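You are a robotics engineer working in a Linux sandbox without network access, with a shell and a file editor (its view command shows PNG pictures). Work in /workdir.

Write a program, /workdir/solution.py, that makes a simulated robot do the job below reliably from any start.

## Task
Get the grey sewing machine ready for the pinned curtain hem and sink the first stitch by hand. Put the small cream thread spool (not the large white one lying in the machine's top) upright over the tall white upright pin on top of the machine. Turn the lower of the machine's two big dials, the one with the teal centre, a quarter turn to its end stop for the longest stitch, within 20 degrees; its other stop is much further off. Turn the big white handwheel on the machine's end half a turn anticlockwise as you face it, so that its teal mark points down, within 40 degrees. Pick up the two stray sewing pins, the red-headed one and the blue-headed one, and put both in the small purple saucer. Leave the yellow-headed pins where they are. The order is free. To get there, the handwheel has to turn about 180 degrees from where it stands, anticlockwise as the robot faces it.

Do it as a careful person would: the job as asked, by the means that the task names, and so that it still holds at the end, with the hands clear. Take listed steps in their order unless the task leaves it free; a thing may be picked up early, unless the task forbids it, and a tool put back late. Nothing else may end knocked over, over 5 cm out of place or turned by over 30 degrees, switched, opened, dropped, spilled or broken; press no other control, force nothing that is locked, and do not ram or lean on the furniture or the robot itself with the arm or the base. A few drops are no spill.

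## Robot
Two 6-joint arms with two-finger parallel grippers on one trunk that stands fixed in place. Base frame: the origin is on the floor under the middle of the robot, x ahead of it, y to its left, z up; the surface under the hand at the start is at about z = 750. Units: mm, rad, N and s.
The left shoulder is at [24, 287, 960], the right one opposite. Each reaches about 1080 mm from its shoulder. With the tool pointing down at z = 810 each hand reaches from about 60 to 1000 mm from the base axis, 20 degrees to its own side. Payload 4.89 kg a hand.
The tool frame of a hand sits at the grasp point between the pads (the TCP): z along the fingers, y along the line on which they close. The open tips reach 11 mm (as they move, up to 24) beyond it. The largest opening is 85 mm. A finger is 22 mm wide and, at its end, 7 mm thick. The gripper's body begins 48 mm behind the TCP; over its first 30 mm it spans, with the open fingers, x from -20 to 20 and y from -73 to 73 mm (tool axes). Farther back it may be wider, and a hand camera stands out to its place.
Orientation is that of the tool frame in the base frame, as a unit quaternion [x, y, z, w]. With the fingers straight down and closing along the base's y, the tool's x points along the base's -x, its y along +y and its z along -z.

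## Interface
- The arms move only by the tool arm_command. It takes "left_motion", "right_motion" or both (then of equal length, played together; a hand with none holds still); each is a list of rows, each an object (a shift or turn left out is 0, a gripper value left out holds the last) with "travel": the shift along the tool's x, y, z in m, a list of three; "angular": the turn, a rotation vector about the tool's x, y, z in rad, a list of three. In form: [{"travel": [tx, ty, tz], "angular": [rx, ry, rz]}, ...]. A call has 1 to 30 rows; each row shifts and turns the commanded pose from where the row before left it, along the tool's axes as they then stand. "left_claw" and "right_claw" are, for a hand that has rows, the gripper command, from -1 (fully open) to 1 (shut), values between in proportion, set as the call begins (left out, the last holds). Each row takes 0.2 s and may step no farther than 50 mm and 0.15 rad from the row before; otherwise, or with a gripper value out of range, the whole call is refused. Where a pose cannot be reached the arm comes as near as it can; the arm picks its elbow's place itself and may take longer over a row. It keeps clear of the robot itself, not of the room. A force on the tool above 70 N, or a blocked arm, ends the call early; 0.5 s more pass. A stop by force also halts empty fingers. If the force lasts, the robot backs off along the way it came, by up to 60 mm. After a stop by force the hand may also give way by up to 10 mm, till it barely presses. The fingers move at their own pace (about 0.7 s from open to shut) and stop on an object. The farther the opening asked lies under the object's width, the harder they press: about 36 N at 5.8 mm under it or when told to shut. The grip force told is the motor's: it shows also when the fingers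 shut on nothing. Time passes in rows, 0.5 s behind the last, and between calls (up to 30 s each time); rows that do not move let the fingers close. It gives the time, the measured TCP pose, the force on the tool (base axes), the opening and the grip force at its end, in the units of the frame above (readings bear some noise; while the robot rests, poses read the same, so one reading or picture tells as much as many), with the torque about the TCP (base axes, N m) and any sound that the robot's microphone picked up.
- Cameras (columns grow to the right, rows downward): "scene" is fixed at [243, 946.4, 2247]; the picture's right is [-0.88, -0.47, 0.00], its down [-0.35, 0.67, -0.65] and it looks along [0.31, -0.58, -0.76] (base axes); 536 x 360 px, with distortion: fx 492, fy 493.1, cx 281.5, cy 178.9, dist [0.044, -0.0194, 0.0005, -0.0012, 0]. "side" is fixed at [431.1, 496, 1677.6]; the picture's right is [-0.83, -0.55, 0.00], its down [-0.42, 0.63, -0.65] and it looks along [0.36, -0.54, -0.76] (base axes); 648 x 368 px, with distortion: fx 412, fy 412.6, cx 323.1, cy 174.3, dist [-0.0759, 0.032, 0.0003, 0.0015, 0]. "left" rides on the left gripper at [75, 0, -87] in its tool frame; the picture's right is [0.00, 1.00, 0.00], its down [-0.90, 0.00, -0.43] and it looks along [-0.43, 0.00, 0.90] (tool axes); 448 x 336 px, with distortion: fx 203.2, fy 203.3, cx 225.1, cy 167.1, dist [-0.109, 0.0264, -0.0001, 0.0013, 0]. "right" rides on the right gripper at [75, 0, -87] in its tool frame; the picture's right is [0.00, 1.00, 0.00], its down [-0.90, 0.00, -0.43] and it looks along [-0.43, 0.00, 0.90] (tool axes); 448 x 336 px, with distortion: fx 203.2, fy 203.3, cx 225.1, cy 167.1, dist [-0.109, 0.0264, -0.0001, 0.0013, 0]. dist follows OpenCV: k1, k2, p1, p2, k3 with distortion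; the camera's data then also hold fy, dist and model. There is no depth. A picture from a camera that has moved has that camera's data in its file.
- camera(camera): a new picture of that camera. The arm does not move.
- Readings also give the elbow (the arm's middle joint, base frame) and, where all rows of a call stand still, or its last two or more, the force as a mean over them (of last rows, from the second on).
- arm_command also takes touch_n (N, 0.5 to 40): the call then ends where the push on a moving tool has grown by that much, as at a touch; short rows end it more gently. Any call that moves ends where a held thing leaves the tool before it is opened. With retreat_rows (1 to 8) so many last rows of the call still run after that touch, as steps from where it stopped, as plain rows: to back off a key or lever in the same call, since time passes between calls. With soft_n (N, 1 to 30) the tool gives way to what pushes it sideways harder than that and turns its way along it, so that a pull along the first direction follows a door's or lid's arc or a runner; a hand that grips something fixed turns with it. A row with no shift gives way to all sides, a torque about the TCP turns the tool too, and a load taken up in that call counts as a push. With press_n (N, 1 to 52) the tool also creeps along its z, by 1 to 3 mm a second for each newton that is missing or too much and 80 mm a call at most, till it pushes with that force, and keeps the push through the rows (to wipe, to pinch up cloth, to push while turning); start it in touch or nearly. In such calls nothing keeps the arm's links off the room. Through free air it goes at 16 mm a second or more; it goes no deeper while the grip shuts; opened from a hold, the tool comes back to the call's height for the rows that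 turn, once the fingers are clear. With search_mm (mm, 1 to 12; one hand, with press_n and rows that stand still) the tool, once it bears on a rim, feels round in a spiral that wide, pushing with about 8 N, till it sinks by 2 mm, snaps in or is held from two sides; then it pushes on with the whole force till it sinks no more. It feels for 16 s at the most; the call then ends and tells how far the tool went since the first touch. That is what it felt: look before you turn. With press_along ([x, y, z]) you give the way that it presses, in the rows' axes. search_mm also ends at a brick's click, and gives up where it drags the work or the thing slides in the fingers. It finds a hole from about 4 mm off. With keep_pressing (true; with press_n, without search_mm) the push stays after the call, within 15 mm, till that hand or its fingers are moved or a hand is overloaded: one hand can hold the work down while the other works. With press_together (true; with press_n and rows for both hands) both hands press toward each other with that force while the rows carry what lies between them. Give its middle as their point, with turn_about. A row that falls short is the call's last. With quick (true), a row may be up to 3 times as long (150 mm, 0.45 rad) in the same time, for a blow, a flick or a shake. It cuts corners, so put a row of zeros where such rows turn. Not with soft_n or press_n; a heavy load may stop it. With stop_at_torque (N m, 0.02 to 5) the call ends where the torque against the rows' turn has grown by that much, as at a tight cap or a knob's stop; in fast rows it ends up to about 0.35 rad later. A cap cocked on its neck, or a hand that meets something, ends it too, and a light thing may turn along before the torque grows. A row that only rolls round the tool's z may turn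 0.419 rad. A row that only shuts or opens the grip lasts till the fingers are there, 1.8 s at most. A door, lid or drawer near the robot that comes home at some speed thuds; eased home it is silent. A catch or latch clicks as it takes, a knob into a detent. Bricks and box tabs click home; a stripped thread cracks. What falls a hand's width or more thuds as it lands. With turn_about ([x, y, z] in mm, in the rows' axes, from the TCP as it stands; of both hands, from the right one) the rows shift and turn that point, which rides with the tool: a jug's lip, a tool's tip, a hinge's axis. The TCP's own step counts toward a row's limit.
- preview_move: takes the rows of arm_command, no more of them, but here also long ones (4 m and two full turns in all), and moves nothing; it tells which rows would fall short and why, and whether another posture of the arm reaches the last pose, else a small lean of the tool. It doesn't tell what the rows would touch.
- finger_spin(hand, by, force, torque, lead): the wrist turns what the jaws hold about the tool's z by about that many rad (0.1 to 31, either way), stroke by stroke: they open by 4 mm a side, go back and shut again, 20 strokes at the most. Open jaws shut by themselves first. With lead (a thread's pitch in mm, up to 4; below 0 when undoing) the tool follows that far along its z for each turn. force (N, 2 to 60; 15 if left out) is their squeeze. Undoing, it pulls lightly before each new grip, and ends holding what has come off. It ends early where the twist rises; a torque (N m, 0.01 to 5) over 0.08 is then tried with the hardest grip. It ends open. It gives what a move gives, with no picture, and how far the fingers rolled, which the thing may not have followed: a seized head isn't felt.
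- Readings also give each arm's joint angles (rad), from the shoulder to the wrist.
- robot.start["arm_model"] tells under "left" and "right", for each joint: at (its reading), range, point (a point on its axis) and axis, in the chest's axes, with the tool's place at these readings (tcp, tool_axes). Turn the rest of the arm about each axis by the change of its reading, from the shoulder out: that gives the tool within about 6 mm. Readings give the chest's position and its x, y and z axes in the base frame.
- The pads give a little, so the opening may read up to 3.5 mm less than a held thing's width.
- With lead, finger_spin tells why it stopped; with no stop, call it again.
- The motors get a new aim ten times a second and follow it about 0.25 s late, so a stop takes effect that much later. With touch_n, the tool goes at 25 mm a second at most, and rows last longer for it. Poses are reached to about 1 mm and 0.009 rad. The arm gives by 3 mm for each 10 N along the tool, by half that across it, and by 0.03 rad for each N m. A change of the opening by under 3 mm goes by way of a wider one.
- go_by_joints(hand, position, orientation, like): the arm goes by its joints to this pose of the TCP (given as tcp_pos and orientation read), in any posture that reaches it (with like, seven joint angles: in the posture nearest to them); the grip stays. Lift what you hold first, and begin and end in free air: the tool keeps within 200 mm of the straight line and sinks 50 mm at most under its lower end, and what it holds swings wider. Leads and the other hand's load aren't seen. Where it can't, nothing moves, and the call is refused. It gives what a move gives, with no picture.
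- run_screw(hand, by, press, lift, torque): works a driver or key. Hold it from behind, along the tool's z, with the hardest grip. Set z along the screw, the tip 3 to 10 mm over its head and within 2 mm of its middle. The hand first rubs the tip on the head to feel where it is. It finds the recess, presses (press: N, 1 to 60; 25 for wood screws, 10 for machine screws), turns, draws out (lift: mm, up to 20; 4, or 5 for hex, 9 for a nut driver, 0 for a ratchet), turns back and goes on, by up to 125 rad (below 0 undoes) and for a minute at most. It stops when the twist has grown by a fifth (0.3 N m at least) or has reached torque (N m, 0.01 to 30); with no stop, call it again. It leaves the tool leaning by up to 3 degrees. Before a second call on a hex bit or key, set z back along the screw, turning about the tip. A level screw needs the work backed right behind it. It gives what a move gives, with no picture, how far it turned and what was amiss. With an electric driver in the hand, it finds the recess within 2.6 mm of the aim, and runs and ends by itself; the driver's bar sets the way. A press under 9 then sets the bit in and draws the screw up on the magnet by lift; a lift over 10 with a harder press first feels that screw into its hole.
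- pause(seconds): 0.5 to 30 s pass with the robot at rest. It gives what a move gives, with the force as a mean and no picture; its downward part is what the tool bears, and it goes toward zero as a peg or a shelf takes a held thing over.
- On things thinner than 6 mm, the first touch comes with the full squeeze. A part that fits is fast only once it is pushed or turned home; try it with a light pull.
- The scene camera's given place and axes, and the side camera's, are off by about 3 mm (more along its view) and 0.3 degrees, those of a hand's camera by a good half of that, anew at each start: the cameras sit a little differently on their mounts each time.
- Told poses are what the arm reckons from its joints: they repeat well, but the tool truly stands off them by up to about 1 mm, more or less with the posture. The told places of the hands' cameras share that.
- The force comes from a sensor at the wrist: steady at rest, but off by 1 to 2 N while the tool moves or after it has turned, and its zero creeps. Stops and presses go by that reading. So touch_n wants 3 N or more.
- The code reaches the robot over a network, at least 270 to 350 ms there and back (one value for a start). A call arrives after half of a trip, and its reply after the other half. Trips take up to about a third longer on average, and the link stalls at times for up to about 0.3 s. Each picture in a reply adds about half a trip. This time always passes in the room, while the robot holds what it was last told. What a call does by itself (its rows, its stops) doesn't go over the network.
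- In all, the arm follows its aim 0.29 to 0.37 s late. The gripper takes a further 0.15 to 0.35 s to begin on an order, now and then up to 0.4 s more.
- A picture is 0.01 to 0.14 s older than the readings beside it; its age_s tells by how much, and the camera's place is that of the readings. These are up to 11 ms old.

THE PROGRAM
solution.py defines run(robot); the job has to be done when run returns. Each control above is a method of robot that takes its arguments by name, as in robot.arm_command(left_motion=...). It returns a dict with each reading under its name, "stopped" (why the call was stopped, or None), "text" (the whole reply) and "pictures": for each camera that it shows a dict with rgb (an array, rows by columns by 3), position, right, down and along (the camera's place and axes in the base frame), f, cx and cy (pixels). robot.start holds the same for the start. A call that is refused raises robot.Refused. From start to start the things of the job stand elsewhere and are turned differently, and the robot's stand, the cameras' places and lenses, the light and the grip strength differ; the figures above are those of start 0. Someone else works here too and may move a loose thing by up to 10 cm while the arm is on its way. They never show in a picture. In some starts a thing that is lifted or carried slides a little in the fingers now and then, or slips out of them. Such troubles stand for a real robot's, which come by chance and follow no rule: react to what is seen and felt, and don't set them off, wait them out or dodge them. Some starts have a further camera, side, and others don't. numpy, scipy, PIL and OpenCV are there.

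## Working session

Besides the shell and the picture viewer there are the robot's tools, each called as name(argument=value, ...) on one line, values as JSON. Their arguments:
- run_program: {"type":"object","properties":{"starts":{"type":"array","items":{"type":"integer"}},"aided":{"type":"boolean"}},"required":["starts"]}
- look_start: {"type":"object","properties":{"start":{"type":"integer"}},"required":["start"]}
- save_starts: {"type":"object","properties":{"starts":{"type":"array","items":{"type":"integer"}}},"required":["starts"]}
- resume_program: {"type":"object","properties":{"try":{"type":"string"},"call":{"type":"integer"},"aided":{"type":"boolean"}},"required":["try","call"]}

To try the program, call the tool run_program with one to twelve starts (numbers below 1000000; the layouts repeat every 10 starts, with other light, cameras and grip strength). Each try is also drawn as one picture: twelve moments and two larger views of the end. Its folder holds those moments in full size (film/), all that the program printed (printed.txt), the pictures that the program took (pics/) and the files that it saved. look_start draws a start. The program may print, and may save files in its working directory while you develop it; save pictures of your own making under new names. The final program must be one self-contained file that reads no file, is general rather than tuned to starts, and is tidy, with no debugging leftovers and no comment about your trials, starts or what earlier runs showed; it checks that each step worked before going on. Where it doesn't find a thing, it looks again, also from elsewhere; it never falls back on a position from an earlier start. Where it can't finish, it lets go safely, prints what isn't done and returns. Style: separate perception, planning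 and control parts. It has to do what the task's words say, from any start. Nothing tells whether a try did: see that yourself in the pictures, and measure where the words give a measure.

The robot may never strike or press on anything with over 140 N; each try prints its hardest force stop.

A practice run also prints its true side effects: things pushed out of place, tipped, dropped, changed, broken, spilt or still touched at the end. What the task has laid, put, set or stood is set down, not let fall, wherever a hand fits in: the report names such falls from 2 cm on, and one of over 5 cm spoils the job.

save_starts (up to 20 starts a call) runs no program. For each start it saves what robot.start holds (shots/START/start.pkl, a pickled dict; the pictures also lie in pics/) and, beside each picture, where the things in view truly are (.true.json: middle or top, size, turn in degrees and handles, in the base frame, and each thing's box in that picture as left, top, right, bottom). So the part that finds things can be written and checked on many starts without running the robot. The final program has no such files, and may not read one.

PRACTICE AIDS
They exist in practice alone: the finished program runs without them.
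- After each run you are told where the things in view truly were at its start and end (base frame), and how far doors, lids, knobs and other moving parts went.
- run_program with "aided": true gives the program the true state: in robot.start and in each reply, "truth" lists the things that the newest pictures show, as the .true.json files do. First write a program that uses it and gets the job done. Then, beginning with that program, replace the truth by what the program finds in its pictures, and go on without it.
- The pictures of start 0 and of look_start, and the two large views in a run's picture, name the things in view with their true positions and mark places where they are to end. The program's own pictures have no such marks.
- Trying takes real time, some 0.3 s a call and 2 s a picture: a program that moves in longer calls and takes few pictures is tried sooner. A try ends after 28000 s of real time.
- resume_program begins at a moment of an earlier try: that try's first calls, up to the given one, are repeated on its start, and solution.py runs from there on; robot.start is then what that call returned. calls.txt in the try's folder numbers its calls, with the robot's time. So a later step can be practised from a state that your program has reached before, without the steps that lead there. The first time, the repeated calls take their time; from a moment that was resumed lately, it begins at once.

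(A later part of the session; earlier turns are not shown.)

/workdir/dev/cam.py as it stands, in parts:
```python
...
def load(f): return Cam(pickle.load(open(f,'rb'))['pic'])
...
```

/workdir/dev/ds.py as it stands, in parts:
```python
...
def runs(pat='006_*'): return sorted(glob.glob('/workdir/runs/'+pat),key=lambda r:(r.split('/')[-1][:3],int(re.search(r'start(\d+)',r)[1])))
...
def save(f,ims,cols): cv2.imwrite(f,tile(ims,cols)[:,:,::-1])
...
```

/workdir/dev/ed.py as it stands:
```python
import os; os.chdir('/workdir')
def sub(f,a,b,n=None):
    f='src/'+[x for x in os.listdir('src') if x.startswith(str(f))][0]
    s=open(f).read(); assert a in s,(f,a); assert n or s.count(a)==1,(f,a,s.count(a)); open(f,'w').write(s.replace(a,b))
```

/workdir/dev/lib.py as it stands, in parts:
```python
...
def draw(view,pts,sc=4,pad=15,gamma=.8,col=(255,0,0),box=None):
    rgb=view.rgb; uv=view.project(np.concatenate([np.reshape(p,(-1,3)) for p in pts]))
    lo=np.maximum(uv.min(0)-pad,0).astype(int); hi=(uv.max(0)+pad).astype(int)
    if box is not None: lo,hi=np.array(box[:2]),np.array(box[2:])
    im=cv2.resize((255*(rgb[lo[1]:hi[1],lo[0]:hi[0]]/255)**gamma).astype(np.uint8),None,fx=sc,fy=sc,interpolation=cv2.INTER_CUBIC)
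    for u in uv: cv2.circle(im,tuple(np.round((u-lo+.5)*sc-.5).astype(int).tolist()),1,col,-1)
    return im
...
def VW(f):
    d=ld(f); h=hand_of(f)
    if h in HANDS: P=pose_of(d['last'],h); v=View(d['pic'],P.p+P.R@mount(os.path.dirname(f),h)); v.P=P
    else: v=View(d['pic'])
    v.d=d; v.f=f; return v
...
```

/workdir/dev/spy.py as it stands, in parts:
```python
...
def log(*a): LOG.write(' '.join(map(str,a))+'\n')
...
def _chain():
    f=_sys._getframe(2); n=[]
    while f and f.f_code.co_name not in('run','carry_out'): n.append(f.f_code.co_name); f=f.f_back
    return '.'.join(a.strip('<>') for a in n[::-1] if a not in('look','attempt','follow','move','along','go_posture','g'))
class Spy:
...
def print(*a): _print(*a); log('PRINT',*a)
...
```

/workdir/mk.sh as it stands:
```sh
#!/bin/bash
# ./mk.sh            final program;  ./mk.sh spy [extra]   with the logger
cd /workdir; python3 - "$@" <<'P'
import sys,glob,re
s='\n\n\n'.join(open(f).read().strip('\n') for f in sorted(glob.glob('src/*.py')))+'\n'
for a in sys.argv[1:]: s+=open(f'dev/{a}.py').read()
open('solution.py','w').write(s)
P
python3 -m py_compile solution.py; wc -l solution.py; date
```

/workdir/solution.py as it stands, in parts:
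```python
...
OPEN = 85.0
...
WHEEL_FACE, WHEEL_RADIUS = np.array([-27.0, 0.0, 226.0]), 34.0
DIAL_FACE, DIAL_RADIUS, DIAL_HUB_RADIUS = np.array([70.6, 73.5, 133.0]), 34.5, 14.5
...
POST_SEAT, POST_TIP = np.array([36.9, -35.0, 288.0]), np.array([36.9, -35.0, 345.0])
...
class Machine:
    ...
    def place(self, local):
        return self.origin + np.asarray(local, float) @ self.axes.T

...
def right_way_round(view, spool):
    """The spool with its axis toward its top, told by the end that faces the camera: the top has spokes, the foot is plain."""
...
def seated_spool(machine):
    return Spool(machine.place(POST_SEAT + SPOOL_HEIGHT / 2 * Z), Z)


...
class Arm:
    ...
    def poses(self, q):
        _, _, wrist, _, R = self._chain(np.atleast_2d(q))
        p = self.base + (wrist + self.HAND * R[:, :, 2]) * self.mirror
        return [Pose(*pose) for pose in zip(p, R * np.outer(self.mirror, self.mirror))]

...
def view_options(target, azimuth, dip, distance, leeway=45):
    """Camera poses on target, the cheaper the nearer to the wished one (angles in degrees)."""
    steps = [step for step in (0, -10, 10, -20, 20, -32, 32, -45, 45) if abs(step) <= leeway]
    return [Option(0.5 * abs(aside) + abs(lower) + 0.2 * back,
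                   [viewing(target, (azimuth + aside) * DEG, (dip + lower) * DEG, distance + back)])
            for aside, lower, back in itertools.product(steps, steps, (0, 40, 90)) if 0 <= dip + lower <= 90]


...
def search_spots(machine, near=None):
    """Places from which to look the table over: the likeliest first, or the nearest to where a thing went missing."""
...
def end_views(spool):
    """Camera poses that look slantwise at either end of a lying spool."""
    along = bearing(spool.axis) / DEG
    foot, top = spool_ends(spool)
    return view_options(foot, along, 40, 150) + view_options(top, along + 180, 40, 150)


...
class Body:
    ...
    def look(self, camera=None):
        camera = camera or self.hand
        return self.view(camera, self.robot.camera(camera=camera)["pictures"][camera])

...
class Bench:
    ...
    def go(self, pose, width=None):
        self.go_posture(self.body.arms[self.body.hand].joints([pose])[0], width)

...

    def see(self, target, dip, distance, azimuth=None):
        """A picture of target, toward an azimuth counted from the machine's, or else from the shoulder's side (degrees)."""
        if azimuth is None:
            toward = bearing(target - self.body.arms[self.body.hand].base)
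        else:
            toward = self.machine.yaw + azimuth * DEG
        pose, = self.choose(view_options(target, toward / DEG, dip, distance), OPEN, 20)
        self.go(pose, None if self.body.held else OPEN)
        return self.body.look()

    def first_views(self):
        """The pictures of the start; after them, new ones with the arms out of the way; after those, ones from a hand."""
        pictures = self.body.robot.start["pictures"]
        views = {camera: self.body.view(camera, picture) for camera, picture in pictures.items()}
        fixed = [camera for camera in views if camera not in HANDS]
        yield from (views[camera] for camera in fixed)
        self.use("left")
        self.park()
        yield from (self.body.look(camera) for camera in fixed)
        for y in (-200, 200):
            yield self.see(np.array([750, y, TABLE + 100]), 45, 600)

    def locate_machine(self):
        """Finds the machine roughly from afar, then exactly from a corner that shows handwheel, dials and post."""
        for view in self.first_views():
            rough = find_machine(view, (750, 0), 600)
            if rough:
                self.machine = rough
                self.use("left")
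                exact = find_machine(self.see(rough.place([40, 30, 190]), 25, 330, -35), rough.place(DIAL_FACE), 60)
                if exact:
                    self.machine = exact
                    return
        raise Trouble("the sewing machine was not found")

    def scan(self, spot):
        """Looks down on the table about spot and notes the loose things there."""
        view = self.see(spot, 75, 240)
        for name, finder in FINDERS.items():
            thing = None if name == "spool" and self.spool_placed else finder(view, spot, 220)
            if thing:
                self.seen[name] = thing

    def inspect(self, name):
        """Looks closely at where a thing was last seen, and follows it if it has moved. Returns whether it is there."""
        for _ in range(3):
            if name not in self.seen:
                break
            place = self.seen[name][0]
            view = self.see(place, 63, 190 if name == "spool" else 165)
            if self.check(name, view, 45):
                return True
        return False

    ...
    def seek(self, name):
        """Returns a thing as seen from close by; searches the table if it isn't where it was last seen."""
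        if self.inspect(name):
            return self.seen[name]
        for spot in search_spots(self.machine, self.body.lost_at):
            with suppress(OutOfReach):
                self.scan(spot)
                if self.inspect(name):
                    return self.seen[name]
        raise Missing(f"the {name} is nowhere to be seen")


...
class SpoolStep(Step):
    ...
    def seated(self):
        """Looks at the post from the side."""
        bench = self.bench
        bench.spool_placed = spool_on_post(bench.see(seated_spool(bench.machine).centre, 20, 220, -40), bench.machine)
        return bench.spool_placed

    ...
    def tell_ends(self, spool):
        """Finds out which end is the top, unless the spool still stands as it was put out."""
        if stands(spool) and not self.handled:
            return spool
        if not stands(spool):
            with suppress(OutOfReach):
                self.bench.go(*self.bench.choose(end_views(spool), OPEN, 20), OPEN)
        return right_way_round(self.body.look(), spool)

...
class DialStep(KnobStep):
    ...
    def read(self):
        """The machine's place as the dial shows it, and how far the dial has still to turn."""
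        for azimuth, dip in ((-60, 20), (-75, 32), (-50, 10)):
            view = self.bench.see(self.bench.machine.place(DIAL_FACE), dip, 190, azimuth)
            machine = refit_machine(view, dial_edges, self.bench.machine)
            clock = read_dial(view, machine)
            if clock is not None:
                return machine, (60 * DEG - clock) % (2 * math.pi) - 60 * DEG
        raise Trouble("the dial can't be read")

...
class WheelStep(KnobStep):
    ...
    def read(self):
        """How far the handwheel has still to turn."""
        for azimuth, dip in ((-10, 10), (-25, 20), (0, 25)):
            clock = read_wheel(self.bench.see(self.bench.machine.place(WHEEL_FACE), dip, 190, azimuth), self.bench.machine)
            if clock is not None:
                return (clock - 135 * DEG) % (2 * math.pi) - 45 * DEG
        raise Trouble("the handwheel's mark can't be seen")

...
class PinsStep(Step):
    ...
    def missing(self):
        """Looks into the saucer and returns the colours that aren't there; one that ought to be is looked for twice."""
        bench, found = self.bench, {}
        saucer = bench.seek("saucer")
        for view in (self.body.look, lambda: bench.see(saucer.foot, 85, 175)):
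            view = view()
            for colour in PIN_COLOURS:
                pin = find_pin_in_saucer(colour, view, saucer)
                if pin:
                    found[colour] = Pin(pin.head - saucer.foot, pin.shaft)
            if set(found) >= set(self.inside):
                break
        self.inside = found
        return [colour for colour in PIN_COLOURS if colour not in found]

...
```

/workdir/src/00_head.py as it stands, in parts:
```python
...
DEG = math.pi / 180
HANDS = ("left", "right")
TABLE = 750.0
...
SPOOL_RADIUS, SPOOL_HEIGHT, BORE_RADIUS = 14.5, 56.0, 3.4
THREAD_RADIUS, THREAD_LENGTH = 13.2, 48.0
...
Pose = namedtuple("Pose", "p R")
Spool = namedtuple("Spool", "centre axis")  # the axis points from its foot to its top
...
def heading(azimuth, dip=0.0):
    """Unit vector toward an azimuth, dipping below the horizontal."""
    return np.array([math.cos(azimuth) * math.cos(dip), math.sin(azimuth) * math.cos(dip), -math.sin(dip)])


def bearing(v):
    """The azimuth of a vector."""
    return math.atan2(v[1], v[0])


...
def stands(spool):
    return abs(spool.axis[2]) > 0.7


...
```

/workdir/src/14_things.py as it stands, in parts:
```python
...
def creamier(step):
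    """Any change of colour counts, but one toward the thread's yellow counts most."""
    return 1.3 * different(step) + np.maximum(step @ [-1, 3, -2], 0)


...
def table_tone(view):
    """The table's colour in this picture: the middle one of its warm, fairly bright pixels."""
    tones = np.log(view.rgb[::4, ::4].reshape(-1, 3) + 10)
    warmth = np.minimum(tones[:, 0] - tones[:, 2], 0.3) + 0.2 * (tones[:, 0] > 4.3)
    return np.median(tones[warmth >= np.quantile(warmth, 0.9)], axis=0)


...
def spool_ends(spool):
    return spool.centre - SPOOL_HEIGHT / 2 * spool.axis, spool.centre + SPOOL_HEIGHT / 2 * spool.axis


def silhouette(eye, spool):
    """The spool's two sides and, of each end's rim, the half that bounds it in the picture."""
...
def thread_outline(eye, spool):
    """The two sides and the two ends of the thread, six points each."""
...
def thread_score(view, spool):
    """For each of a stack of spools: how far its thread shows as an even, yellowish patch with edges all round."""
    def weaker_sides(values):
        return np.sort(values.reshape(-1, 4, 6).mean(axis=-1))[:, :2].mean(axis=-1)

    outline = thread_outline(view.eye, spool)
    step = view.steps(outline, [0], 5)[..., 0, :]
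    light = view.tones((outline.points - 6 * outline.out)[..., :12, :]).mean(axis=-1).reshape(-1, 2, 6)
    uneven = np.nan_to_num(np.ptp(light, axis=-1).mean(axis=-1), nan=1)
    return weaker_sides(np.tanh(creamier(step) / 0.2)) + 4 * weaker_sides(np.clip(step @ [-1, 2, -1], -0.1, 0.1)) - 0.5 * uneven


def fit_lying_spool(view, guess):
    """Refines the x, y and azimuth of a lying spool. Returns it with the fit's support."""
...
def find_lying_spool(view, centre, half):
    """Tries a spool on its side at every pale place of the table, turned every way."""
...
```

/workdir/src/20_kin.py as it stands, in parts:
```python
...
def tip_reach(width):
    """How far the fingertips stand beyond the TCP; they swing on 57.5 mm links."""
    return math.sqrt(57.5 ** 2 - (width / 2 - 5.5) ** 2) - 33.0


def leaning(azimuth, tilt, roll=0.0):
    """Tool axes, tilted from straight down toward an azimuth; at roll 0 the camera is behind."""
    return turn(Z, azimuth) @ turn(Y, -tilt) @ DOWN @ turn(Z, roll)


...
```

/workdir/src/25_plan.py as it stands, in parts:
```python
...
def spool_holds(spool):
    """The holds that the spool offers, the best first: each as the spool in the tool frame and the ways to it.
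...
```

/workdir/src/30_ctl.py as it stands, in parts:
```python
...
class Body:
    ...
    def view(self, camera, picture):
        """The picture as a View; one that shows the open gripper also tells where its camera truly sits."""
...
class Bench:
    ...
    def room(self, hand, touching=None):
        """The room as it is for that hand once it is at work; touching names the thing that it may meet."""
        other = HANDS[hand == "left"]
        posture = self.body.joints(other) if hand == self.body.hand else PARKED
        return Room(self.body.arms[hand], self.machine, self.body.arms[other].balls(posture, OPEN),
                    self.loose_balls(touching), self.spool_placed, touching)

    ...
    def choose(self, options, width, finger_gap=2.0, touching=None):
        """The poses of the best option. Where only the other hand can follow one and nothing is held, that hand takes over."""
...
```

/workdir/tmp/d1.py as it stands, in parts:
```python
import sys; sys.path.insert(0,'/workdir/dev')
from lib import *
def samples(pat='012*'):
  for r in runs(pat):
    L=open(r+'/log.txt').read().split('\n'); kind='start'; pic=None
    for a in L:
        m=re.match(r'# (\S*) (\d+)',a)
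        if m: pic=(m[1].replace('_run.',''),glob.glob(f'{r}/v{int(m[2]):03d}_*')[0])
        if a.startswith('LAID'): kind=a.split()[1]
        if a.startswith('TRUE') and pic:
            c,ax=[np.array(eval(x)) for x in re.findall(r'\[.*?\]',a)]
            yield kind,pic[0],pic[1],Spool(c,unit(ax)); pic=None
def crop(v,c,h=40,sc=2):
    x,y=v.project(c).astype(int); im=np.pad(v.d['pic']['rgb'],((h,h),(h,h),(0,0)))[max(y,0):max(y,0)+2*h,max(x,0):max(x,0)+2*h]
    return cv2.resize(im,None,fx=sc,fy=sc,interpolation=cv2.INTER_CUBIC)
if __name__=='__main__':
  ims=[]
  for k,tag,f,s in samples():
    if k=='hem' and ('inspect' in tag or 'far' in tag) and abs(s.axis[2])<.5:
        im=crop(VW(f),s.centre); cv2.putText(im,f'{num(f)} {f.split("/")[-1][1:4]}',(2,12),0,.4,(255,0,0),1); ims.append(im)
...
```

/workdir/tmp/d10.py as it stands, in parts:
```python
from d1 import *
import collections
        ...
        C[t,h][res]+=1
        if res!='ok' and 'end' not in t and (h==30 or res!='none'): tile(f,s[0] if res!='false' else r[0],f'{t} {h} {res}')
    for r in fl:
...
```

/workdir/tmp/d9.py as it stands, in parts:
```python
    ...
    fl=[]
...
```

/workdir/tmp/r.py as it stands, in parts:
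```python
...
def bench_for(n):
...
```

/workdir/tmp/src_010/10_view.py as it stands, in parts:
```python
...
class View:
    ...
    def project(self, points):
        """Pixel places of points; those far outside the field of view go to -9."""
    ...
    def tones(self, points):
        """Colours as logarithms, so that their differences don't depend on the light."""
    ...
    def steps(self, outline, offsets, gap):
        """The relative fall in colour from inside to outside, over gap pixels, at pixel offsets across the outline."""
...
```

View /workdir/runs/013_start28/film.png

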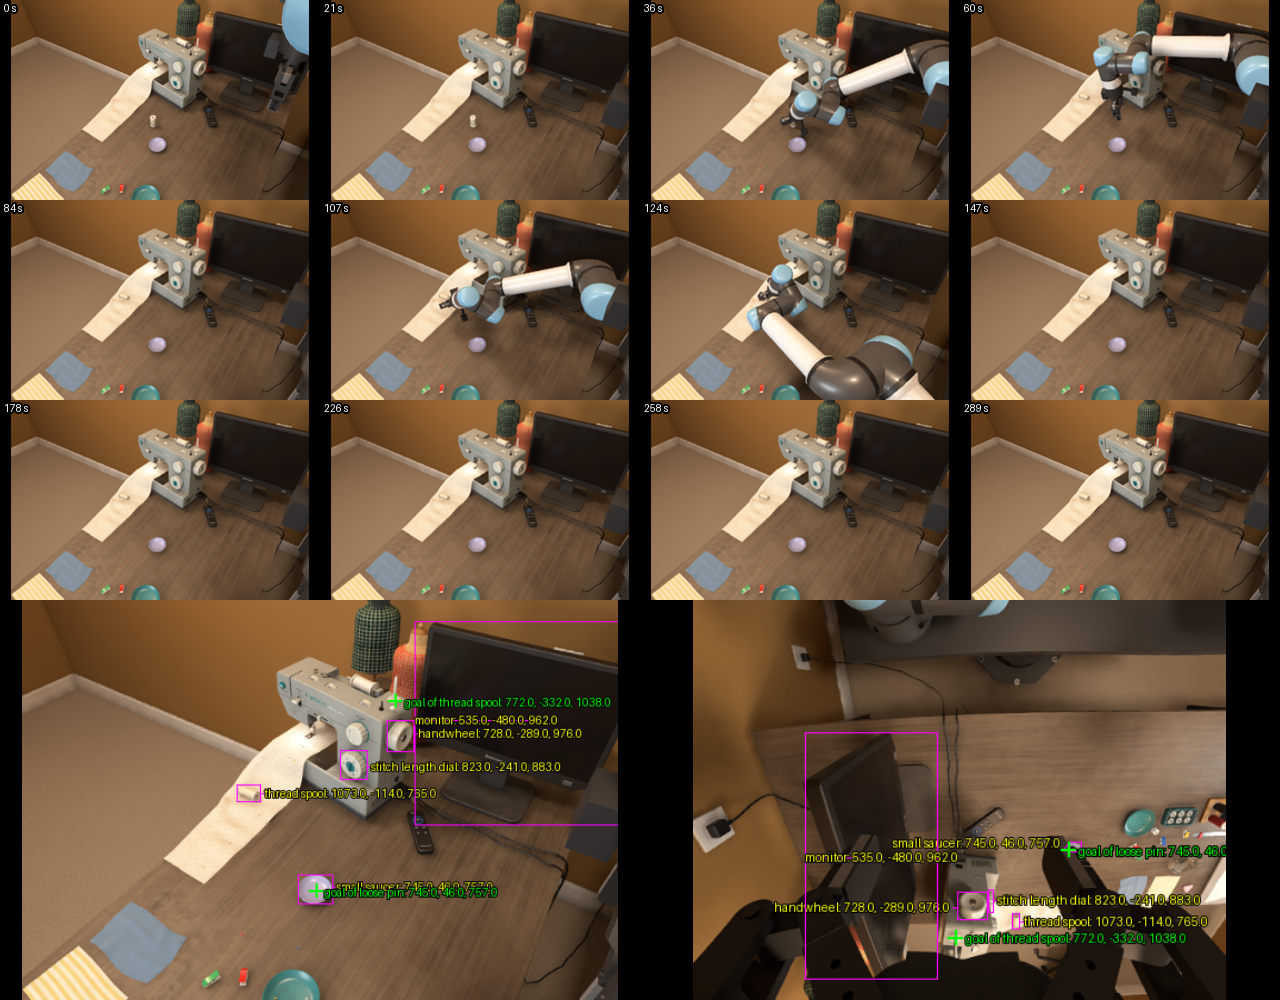

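```bash
cd /workdir/tmp; cat > e1.py <<'E'
from d1 import *
def S13(pat):
  for r in runs(pat):
    for a in open(r+'/log.txt'):
        m=re.match(r"# (\S*) (\d+) .*\('spool', (\[.*?\]), (\S+), (\d+)",a)
        if m and eval(m[3])[2]<780:
            yield ('drop',m[1],glob.glob(f'{r}/v{int(m[2]):03d}_*')[0],(np.array(eval(m[3])),heading((float(m[4])+90)*DEG) if 45<int(m[5])<135 else Z),0)
if __name__=='__main__':
  ims=[]; np.set_printoptions(precision=2,suppress=True,linewidth=150)
  D=[d for d in pickle.load(open('D.pkl','rb')) if 'far' not in d[1]]+[d for d in S13('013*') if 'scan' not in d[1]]
  for k,tag,f,s,_ in D:
    s=Spool(*s)
    if stands(s) or s.centre[2]>770: continue
    v=VW(f)
    if find_lying_spool(v,s.centre,30): continue
    r,sup=fit_lying_spool(v,np.append(s.centre[:2],bearing(s.axis)))
    o=thread_outline(v.eye,r); st=v.steps(o,[0],5)[...,0,:]
    t=v.tones(np.linspace(*spool_ends(r), 12)[2:-2] + THREAD_RADIUS * Z)-table_tone(v)
    print(len(ims),f[-28:-9],'sup %.2f ts %.2f'%(sup,thread_score(v,r)[0]),np.tanh(creamier(st)/.2).reshape(4,6).mean(1),(st@[-1,2,-1]).reshape(4,6).mean(1),t.mean(1).min().round(2),(t@[1,0,-1]).max().round(2),(t@[1,0,-1]).min().round(2),(r.centre-s.centre)[:2])
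    c=v.project(s.centre).astype(int); ims.append(cv2.resize(draw(v,[o.points,silhouette(v.eye,r).points],3,gamma=1.3,box=[*np.maximum(c-35,0),*(c+35)]),(210,210)))
  save('z.png',ims[:28],7)
E
OMP_NUM_THREADS=1 python3 e1.py
```

```text
0 ns/012_start20/v045 sup 0.76 ts 0.49 [0.82 0.94 0.81 1.  ] [-0.03  0.04  0.05  0.05] 0.82 -0.27 -0.3 [1.49 0.38]
1 ns/012_start20/v049 sup 0.77 ts 0.42 [0.79 0.99 0.88 0.99] [0.01 0.03 0.07 0.04] 0.7 -0.2 -0.35 [ 2.27 -0.9 ]
2 ns/012_start20/v121 sup 0.56 ts 0.33 [0.5  0.99 0.8  0.95] [0.   0.03 0.06 0.06] 0.65 -0.13 -0.3 [ 0.42 -0.63]
3 s/012_start21/v042_ sup 0.61 ts 0.72 [0.65 0.98 0.89 0.8 ] [-0.03  0.05  0.04  0.05] 0.57 -0.19 -0.41 [1.39 0.48]
4 ns/012_start21/v099 sup 0.75 ts 0.38 [1.   1.   0.98 1.  ] [0.08 0.07 0.04 0.02] 0.98 -0.31 -0.48 [0.34 0.31]
5 ns/012_start22/v090 sup 0.72 ts 0.47 [0.98 0.91 0.98 0.97] [0.03 0.02 0.06 0.08] 0.76 -0.21 -0.44 [-0.45  0.48]
6 ns/012_start23/v043 sup 0.78 ts 0.41 [0.76 0.99 0.97 1.  ] [-0.01  0.02  0.09  0.07] 0.84 -0.36 -0.38 [3.26 0.42]
7 ns/012_start32/v057 sup 0.68 ts 0.34 [0.66 1.   0.75 0.94] [ 0.03  0.17 -0.02  0.06] 0.83 -0.32 -0.44 [3.7  0.68]
8 ns/012_start32/v101 sup 0.66 ts 0.28 [0.96 1.   0.75 1.  ] [-0.01  0.08  0.06  0.02] 0.81 -0.38 -0.44 [-1.36 -0.74]
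9 ns/012_start32/v105 sup 0.64 ts 0.28 [0.81 0.95 0.69 0.99] [-0.01  0.05  0.09  0.03] 0.83 -0.54 -0.56 [-0.12  0.15]
10 ns/012_start32/v119 sup 0.69 ts 0.12 [0.53 0.96 0.66 1.  ] [-0.07  0.02  0.03  0.05] 0.84 -0.29 -0.3 [ 0.53 -0.8 ]
11 s/013_start20/v019_ sup 0.00 ts -0.50 [0. 0. 0. 0.] [0. 0. 0. 0.] nan nan nan [-6. -6.]
12 s/013_start21/v019_ sup 0.00 ts -0.50 [0. 0. 0. 0.] [0. 0. 0. 0.] nan nan nan [-6. -6.]
13 s/013_start22/v020_ sup 0.00 ts -0.50 [0. 0. 0. 0.] [0. 0. 0. 0.] nan nan nan [-6. -6.]
14 s/013_start23/v019_ sup 0.00 ts -0.50 [0. 0. 0. 0.] [0. 0. 0. 0.] nan nan nan [ 3. -6.]
15 s/013_start23/v023_ sup 0.68 ts 0.29 [0.99 0.73 1.   0.66] [0.02 0.   0.09 0.05] 0.69 -0.35 -0.4 [-0.11 -1.68]
16 s/013_start23/v035_ sup 0.74 ts 0.14 [0.97 0.65 1.   0.73] [-0.02 -0.    0.06  0.04] 0.69 -0.23 -0.3 [-0.33 -1.87]
17 s/013_start23/v039_ sup 0.72 ts 0.20 [0.97 0.68 1.   0.79] [-0.02  0.    0.09  0.06] 0.69 -0.27 -0.35 [ 1.83 -1.8 ]
18 s/013_start23/v061_ sup 0.72 ts 0.33 [0.99 0.76 1.   0.69] [ 0.05 -0.01  0.09  0.06] 0.67 -0.34 -0.42 [ 0.92 -1.77]
19 s/013_start23/v065_ sup 0.70 ts 0.25 [0.99 0.71 1.   0.68] [ 0.02 -0.    0.09  0.05] 0.68 -0.32 -0.38 [ 1.57 -1.62]
20 s/013_start23/v067_ sup 0.66 ts 0.15 [0.99 0.8  1.   0.61] [ 0.1  -0.05  0.06  0.04] 0.63 -0.39 -0.47 [ 1.61 -1.23]
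21 s/013_start23/v069_ sup 0.70 ts 0.22 [0.99 0.68 1.   0.68] [0.01 0.   0.09 0.05] 0.69 -0.31 -0.39 [-0.79 -1.35]
22 s/013_start23/v073_ sup 0.69 ts 0.19 [0.97 0.75 1.   0.8 ] [-0.05  0.    0.1   0.05] 0.69 -0.26 -0.36 [-1.   -1.76]
23 s/013_start23/v077_ sup 0.69 ts 0.17 [0.99 0.68 1.   0.65] [ 0.01 -0.01  0.09  0.05] 0.68 -0.33 -0.39 [ 0.39 -1.74]
24 s/013_start23/v081_ sup 0.75 ts 0.21 [0.97 0.67 1.   0.81] [-0.04  0.02  0.09  0.06] 0.7 -0.28 -0.34 [-0.58 -1.77]
25 s/013_start23/v083_ sup 0.72 ts 0.39 [0.99 0.85 1.   0.63] [0.08 0.03 0.08 0.05] 0.67 -0.34 -0.42 [ 0.56 -1.43]
26 s/013_start24/v019_ sup 0.00 ts -0.50 [0. 0. 0. 0.] [0. 0. 0. 0.] nan nan nan [-6. -6.]
27 s/013_start25/v020_ sup 0.00 ts -0.50 [0. 0. 0. 0.] [0. 0. 0. 0.] nan nan nan [-6. -6.]
28 s/013_start26/v020_ sup 0.00 ts -0.50 [0. 0. 0. 0.] [0. 0. 0. 0.] nan nan nan [-6. -6.]
29 s/013_start27/v019_ sup 0.00 ts -0.50 [0. 0. 0. 0.] [0. 0. 0. 0.] nan nan nan [-6. -6.]
30 s/013_start28/v019_ sup 0.73 ts 0.70 [0.86 0.64 0.91 0.97] [0.03 0.03 0.06 0.06] 0.71 -0.42 -0.53 [ 1.33 -2.68]
31 s/013_start29/v020_ sup 0.00 ts -0.50 [0. 0. 0. 0.] [0. 0. 0. 0.] nan nan nan [-6. -6.]
32 s/013_start29/v048_ sup 0.00 ts -0.50 [0. 0. 0. 0.] [0. 0. 0. 0.] nan nan nan [-6. -6.]
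33 s/013_start29/v076_ sup 0.00 ts -0.50 [0. 0. 0. 0.] [0. 0. 0. 0.] nan nan nan [-6. -6.]
34 s/013_start30/v019_ sup 0.00 ts -0.50 [0. 0. 0. 0.] [0. 0. 0. 0.] nan nan nan [-6. -6.]
35 s/013_start31/v019_ sup 0.00 ts -0.50 [0. 0. 0. 0.] [0. 0. 0. 0.] nan nan nan [-6. -6.]
36 ns/013_start31/v028 sup 0.71 ts 0.47 [0.98 1.   1.   0.96] [0.06 0.06 0.03 0.07] 0.92 -0.31 -0.38 [-1.95 -3.55]
```

View /workdir/tmp/z.png

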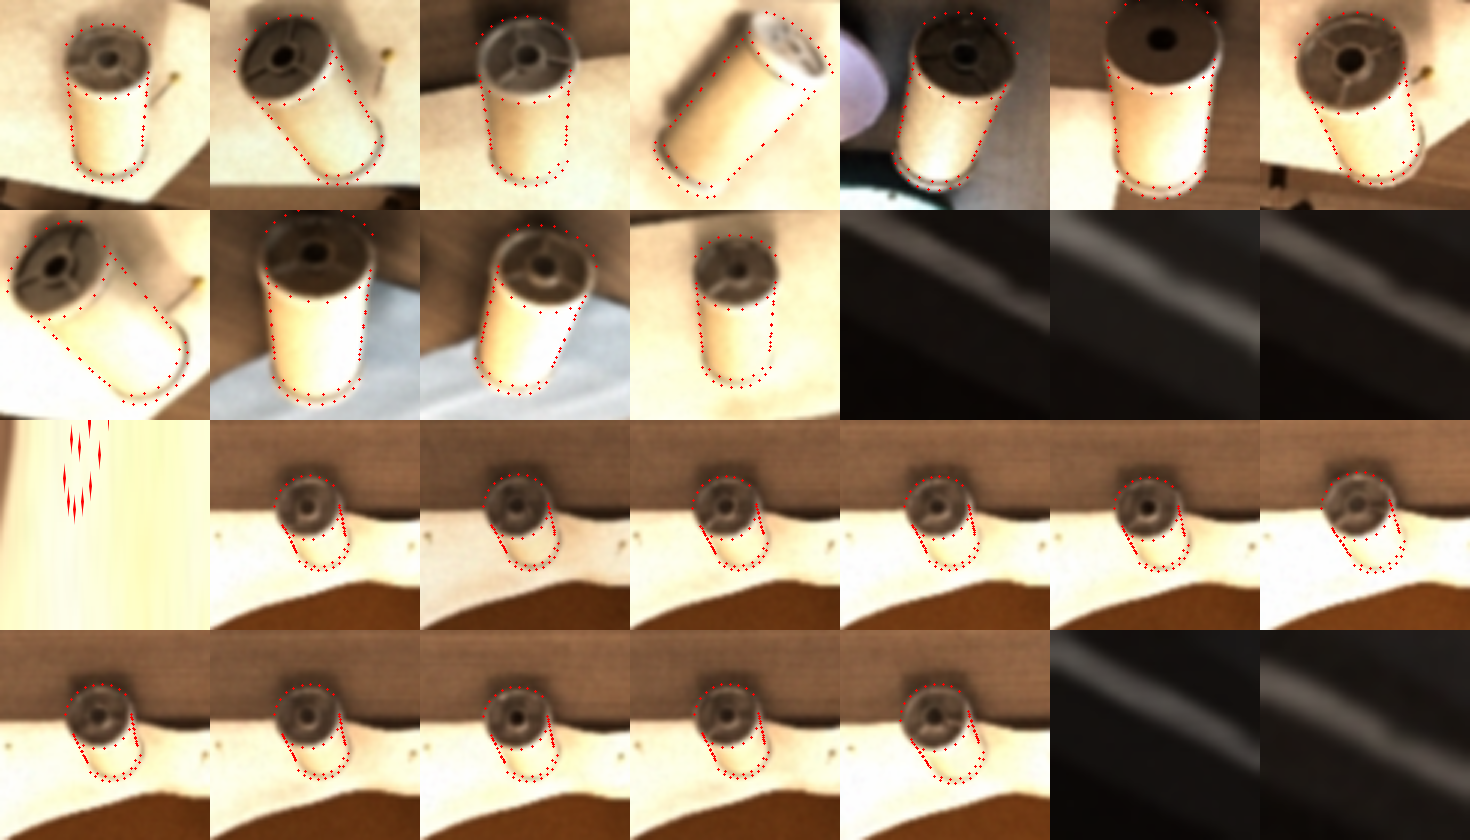

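```bash
cd /workdir; python3 - <<'E'
import sys; sys.path.insert(0,'dev')
from ed import *
sub(14,'''    light = view.tones((outline.points - 6 * outline.out)[..., :12, :]).mean(axis=-1).reshape(-1, 2, 6)
    uneven = np.nan_to_num(np.ptp(light, axis=-1).mean(axis=-1), nan=1)
''','''    lengthwise = np.linspace(outline.points[..., [13, 16], :], outline.points[..., [22, 19], :], 8)[1:-1]
    uneven = np.nan_to_num(np.ptp(view.tones(lengthwise).mean(axis=-1), axis=0).mean(axis=-1), nan=1)
''')
E
cd tmp; python3 - <<'E'
from e1 import *
D=pickle.load(open('D.pkl','rb'))
if not any(d[0]=='drop' for d in D):
    for d in S13('013*'):
        v=VW(d[2]); uv=v.project(d[3][0])
        if 'scan' in d[1] or uv.min()>0: D.append(d)
    pickle.dump(D,open('D.pkl','wb'))
print(len(D))
E
OMP_NUM_THREADS=1 python3 d9.py; sed -i "s/if res!='ok' and 'end' not in t and (h==30 or res!='none')/if res!='ok' and (h==30 and 'scan' not in t or res!='none')/" d10.py; OMP_NUM_THREADS=1 python3 d10.py
```

```text
516
('empty', 30) {True: 919, False: 4}
('lying check', 30) {'ok': 94, 'none': 2, 'off': 2}
('lying check', 220) {'ok': 89, 'none': 9}
('lying end', 30) {'ok': 37, 'none': 1}
('lying end', 220) {'ok': 32, 'none': 6}
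('lying far', 30) {'ok': 72, 'none': 3, 'off': 1}
('lying far', 220) {'ok': 69, 'none': 7}
('lying insp', 30) {'ok': 81, 'none': 2, 'off': 7}
('lying insp', 220) {'ok': 76, 'none': 9, 'off': 5}
('lying scan', 30) {'ok': 24, 'none': 27, 'off': 1}
('lying scan', 220) {'ok': 24, 'none': 28}
('stand+1 check', 30) {'none': 2, 'ok': 51}
('stand+1 check', 220) {'none': 12, 'ok': 41}
('stand+1 insp', 30) {'ok': 37}
('stand+1 insp', 220) {'ok': 37}
('stand+1 scan', 30) {'ok': 40, 'none': 6}
('stand+1 scan', 220) {'ok': 40, 'none': 6}
('stand-1 check', 30) {'ok': 6}
('stand-1 check', 220) {'ok': 6}
('stand-1 far', 30) {'ok': 12}
('stand-1 far', 220) {'ok': 12}
('stand-1 insp', 30) {'ok': 8}
('stand-1 insp', 220) {'ok': 8}
30 1.222409870273383
```

View /workdir/tmp/z.png

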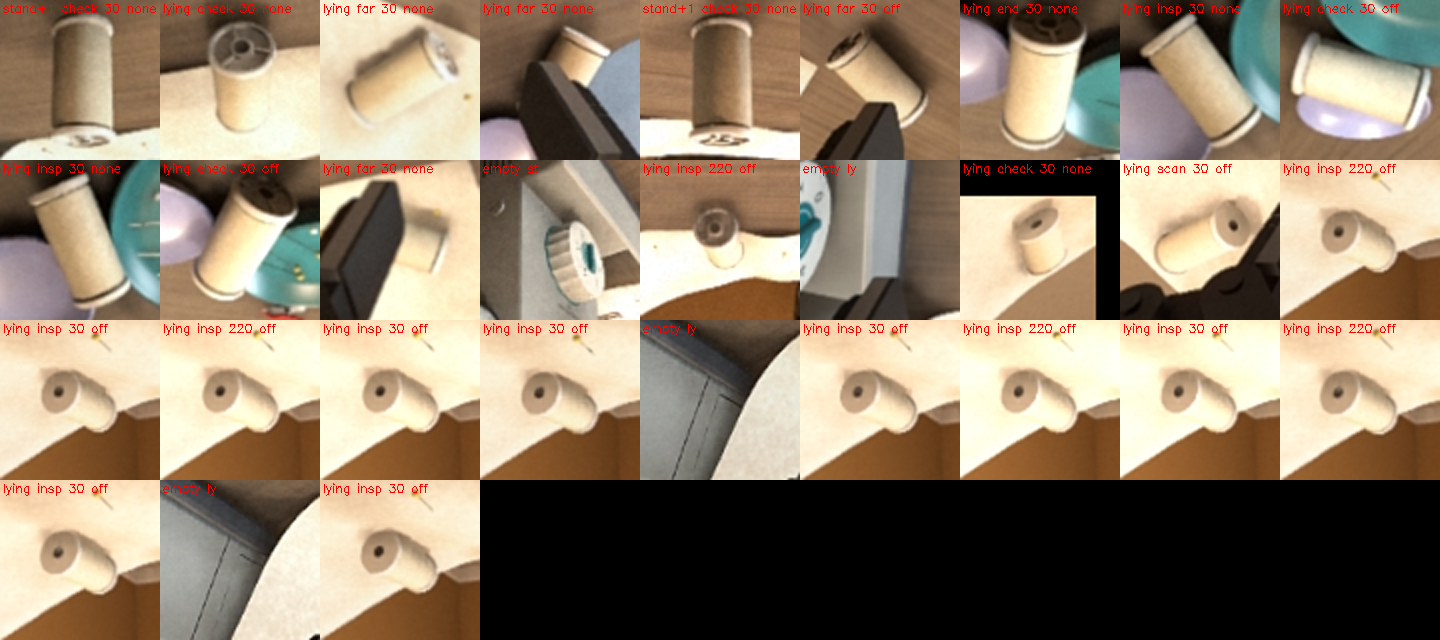

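```bash
cd /workdir/tmp; cat r3.py; cat r3c.txt | head -40
```

```text
from r import *
n=int(sys.argv[1]); b=bench_for(n); S=SpoolStep(b); T=0
def code(sp):
    global T
    b.body.hand='right'; t=time.time()
    try:
        h,P,d=S.plan_grip(sp); up=any(S.setting(b.body.hand,h,g) for g in resting_places(b.machine,[])[:3])
        o=' %s%s%02d%s'%(b.body.hand[0],'e' if girth(h)>40 else 'a',round(math.acos(-P[1].R[2,2])/DEG),'D' if d else 's' if up else '_')
    except OutOfReach: o=' -----'
    T=max(T,time.time()-t); return o
for u,v in[(0,260),(-40,340),(40,180),(100,110),(100,125),(-16,50),(-30,50),(233,327),(253,213),(180,200),(-130,270),(-50,390),(150,380),(200,300),(-150,-50),(0,560)]:
    c=b.machine.place([u,v,14.5])
    print('%4d %4d'%(u,v),''.join(code(Spool(c,heading(az*DEG-.18))) for az in range(0,360,30)),'|',code(Spool(c,heading(150*DEG))),code(Spool(c+13.5*Z,Z)),code(Spool(c+13.5*Z,-Z)))
print(T)
   0  260  la05_ la35s ra35s ra45D ra52D ra52D ra52D ra52D ra45D ra35s la05_ la05_ |  ra52D  ra30D  ra45_
 -40  340  ra05_ la35s la35s ra45D ra52D ra52D ra52D ra52D ra52D ra52D la35s ra05_ |  ra52D  ra30D  ra45_
  40  180  la05_ la05_ ra45D ra45D ra52D ra52D ra52D ra45D la05_ la05_ la05_ la05_ |  ra52D  ra30D  ra45_
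 100  110  le52_ le52_ ----- la35s la35s ----- le52_ le52_ ----- la35_ la35_ ----- |  -----  la45s  la45_
 100  125  le35_ le35_ la52s la35s la35s la35s le35_ le35_ la52_ la35_ la35_ la35_ |  la52s  la30s  la45_
 -16   50  ra52_ ----- re52_ ----- ----- ----- ra52D ----- re52_ ----- ----- ----- |  ra52D  -----  -----
 -30   50  la35_ ----- re35_ re35_ ra52D ra52D ra52D ----- re35_ re35_ la35_ la35_ |  ra52D  ra30D  ra45_
 233  327  la35_ le35_ re35_ la52s la35s ra52D ra52D la35s re35_ re35_ le52_ la35_ |  ra52D  ra30D  ra45_
 253  213  ----- re52_ re52_ ----- ra52D ra52D ----- re52_ re52_ ----- ra52_ ra52_ |  ra52D  ra45D  ra45_
 180  200  la35_ re35_ le35_ ra52D ra52D ra52D la35s la52s le35_ le35_ la35_ la35_ |  ra52D  ra38D  ra45_
-130  270  ra45D ra45D ra52D ra52D ra52D ra52D ra52D ra52D ra52D ra52D ra35s ra05_ |  ra52D  ra30D  ra45_
 -50  390  ra35s la35s la35s ra45D ra52D ra52D ra52D ra52D ra52D ra52D la35s ra35s |  ra52D  ra30D  ra45_
 150  380  ra20_ ra20_ la35s la35s ra52D ra52D ra52D ra52D la35s la52s la20_ ra20_ |  ra52D  ra30D  ra45_
 200  300  ra20_ re35_ re20_ la35s ra52D ra52D ra52D la35s re20_ re35_ ra20_ ra20_ |  ra52D  ra30D  ra45_
-150  -50  la05_ la05_ la20_ le05_ ra52D ra52D ra52D la35s la20_ le05_ le05_ la05_ |  ra52D  ra35D  ra45_
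   0  560  la05_ la35s la35s la35s la35s ra52D ra52D ra52D ra52D ra52D ra52D ra52D |  ra52D  ra30D  ra45_
6.646055459976196
```

```bash
cd /workdir/tmp; cat > r4.py <<'E'
from r import *
import lib
from multiprocessing import Pool
def sg(spool, azimuth, tilt, short=0):
    R = leaning(azimuth * DEG, tilt * DEG)
    p = spool.centre - (5+K*short) * (spool.axis @ R[:, 2]) * spool.axis - (9 + short) * R[:, 2]
    p[2] = max(p[2], TABLE + 4 - tip_reach(2 * SPOOL_RADIUS) * R[2, 2] + 11 * abs(R[2, 0]))
    return [Pose(p - 70 * R[:, 2], R), Pose(p, R), Pose(p + 25 * Z - 25 * R[:, 2], R)]
lib.spool_grip=sg
def job(k):
    global K; K,el=k; b=bench_for(0); out=[]
    for a in b.body.arms.values(): a.low[2]=el
    rooms=[b.room(h,'spool') for h in HANDS]
    for y in(-100,-60,0,100,200):
        out.append(' '.join(str(sum(any(r.choose(o,70) for _,o in spool_holds(Spool(np.array([x,y,764.5]),heading(a*DEG))) for r in rooms) for a in range(0,180,30))) for x in range(980,1101,20)))
    return out
with Pool(2) as p:
    R=p.map(job,[(0,.25),(2,.25),(0,.12),(2,.12)])
for l in zip(*R): print(' | '.join(l))
E
time OMP_NUM_THREADS=1 python3 r4.py
```

```text
5 4 0 0 0 0 0 | 6 4 1 0 0 0 0 | 6 4 0 0 0 0 0 | 6 4 2 0 0 0 0
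6 6 4 0 0 0 0 | 6 6 4 1 0 0 0 | 6 6 4 0 0 0 0 | 6 6 5 2 0 0 0
6 6 6 5 0 0 0 | 6 6 6 5 2 0 0 | 6 6 6 5 0 0 0 | 6 6 6 5 3 0 0
6 6 6 6 6 4 0 | 6 6 6 6 6 4 2 | 6 6 6 6 6 5 0 | 6 6 6 6 6 5 3
6 6 6 6 6 6 4 | 6 6 6 6 6 6 5 | 6 6 6 6 6 6 5 | 6 6 6 6 6 6 5
real	0m15.354s
user	0m29.703s
sys	0m0.112s
```

```bash
cd /workdir; python3 - <<'E'
import sys; sys.path.insert(0,'dev')
from ed import *
sub(30,'''    def see(self, target, dip, distance, azimuth=None):
        """A picture of target, toward an azimuth counted from the machine's, or else from the shoulder's side (degrees)."""
        if azimuth is None:
            toward = bearing(target - self.body.arms[self.body.hand].base)
        else:
            toward = self.machine.yaw + azimuth * DEG
        pose, = self.choose(view_options(target, toward / DEG, dip, distance), OPEN, 20)
        self.go(pose, None if self.body.held else OPEN)
        return self.body.look()
''','''    def see(self, options):
        """A picture from the best of some camera poses."""
        pose, = self.choose(options, OPEN, 20)
        self.go(pose, None if self.body.held else OPEN)
        return self.body.look()

    def see_machine(self, part, azimuth, dip, distance):
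        """A picture of a place on the machine, toward an azimuth counted from the machine's (degrees)."""
        return self.see(view_options(self.machine.place(part), self.machine.yaw / DEG + azimuth, dip, distance))

    def see_table(self, spot, aside, dip, distance):
        """A picture of a spot on the table, toward an azimuth counted from the line from the shoulder (degrees)."""
        toward = bearing(spot - self.body.arms[self.body.hand].base) / DEG
        return self.see(view_options(spot, toward + aside, dip, distance))
''')
sub(30,"self.see(np.array([750, y, TABLE + 100]), 45, 600)","self.see_table(np.array([750, y, TABLE + 100]), 0, 45, 600)")
sub(30,"self.see(rough.place([40, 30, 190]), 25, 330, -35)","self.see_machine([40, 30, 190], -35, 25, 330)")
sub(30,"self.see(spot, 75, 240)","self.see_table(spot, 0, 75, 240)")
sub(30,'''def inspect(self, name):''','''def inspect(self, name, aside=0):''')
sub(30,'''self.see(place, 63, 190 if''','''self.see_table(place, aside, 63, 190 if''')
sub(30,'''        for spot in search_spots(self.machine, self.body.lost_at):
            with suppress(OutOfReach):
                self.scan(spot)
                if self.inspect(name):''','''        for spot, aside in zip(search_spots(self.machine, self.body.lost_at), itertools.cycle((0, -40, 40))):
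            with suppress(OutOfReach):
                self.scan(spot)
                if self.inspect(name, aside):''')
sub(30,'''        if self.inspect(name):
            return self.seen[name]
        for spot''','''        with suppress(OutOfReach):
            if self.inspect(name):
                return self.seen[name]
        for spot''')
sub(40,"bench.see(seated_spool(bench.machine).centre, 20, 220, -40)","bench.see_machine((POST_SEAT + POST_TIP) / 2, -40, 20, 220)")
sub(40,'''                self.bench.go(*self.bench.choose(end_views(spool), OPEN, 20), OPEN)
''','''                return right_way_round(self.bench.see(end_views(spool)), spool)
''')
sub(40,"self.bench.see(self.bench.machine.place(DIAL_FACE), dip, 190, azimuth)","self.bench.see_machine(DIAL_FACE, azimuth, dip, 190)")
sub(40,"self.bench.see(self.bench.machine.place(WHEEL_FACE), dip, 190, azimuth)","self.bench.see_machine(WHEEL_FACE, azimuth, dip, 190)")
sub(40,"bench.see(saucer.foot, 85, 175)","bench.see_table(saucer.foot, 0, 85, 175)")
E
grep -n "\.see(" src/*.py; sed -i "s/'go_posture','g')/'go_posture','g','see_table','see_machine')/" dev/spy.py; ./mk.sh spy; python3 -m pyflakes solution.py 2>&1 | head; cp -r src tmp/src_014
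```

```text
src/30_ctl.py:175:        return self.see(view_options(self.machine.place(part), self.machine.yaw / DEG + azimuth, dip, distance))
src/30_ctl.py:180:        return self.see(view_options(spot, toward + aside, dip, distance))
src/40_job.py:67:                return right_way_round(self.bench.see(end_views(spool)), spool)
1617 solution.py
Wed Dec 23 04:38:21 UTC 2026
python3.13: No module named pyflakes
```

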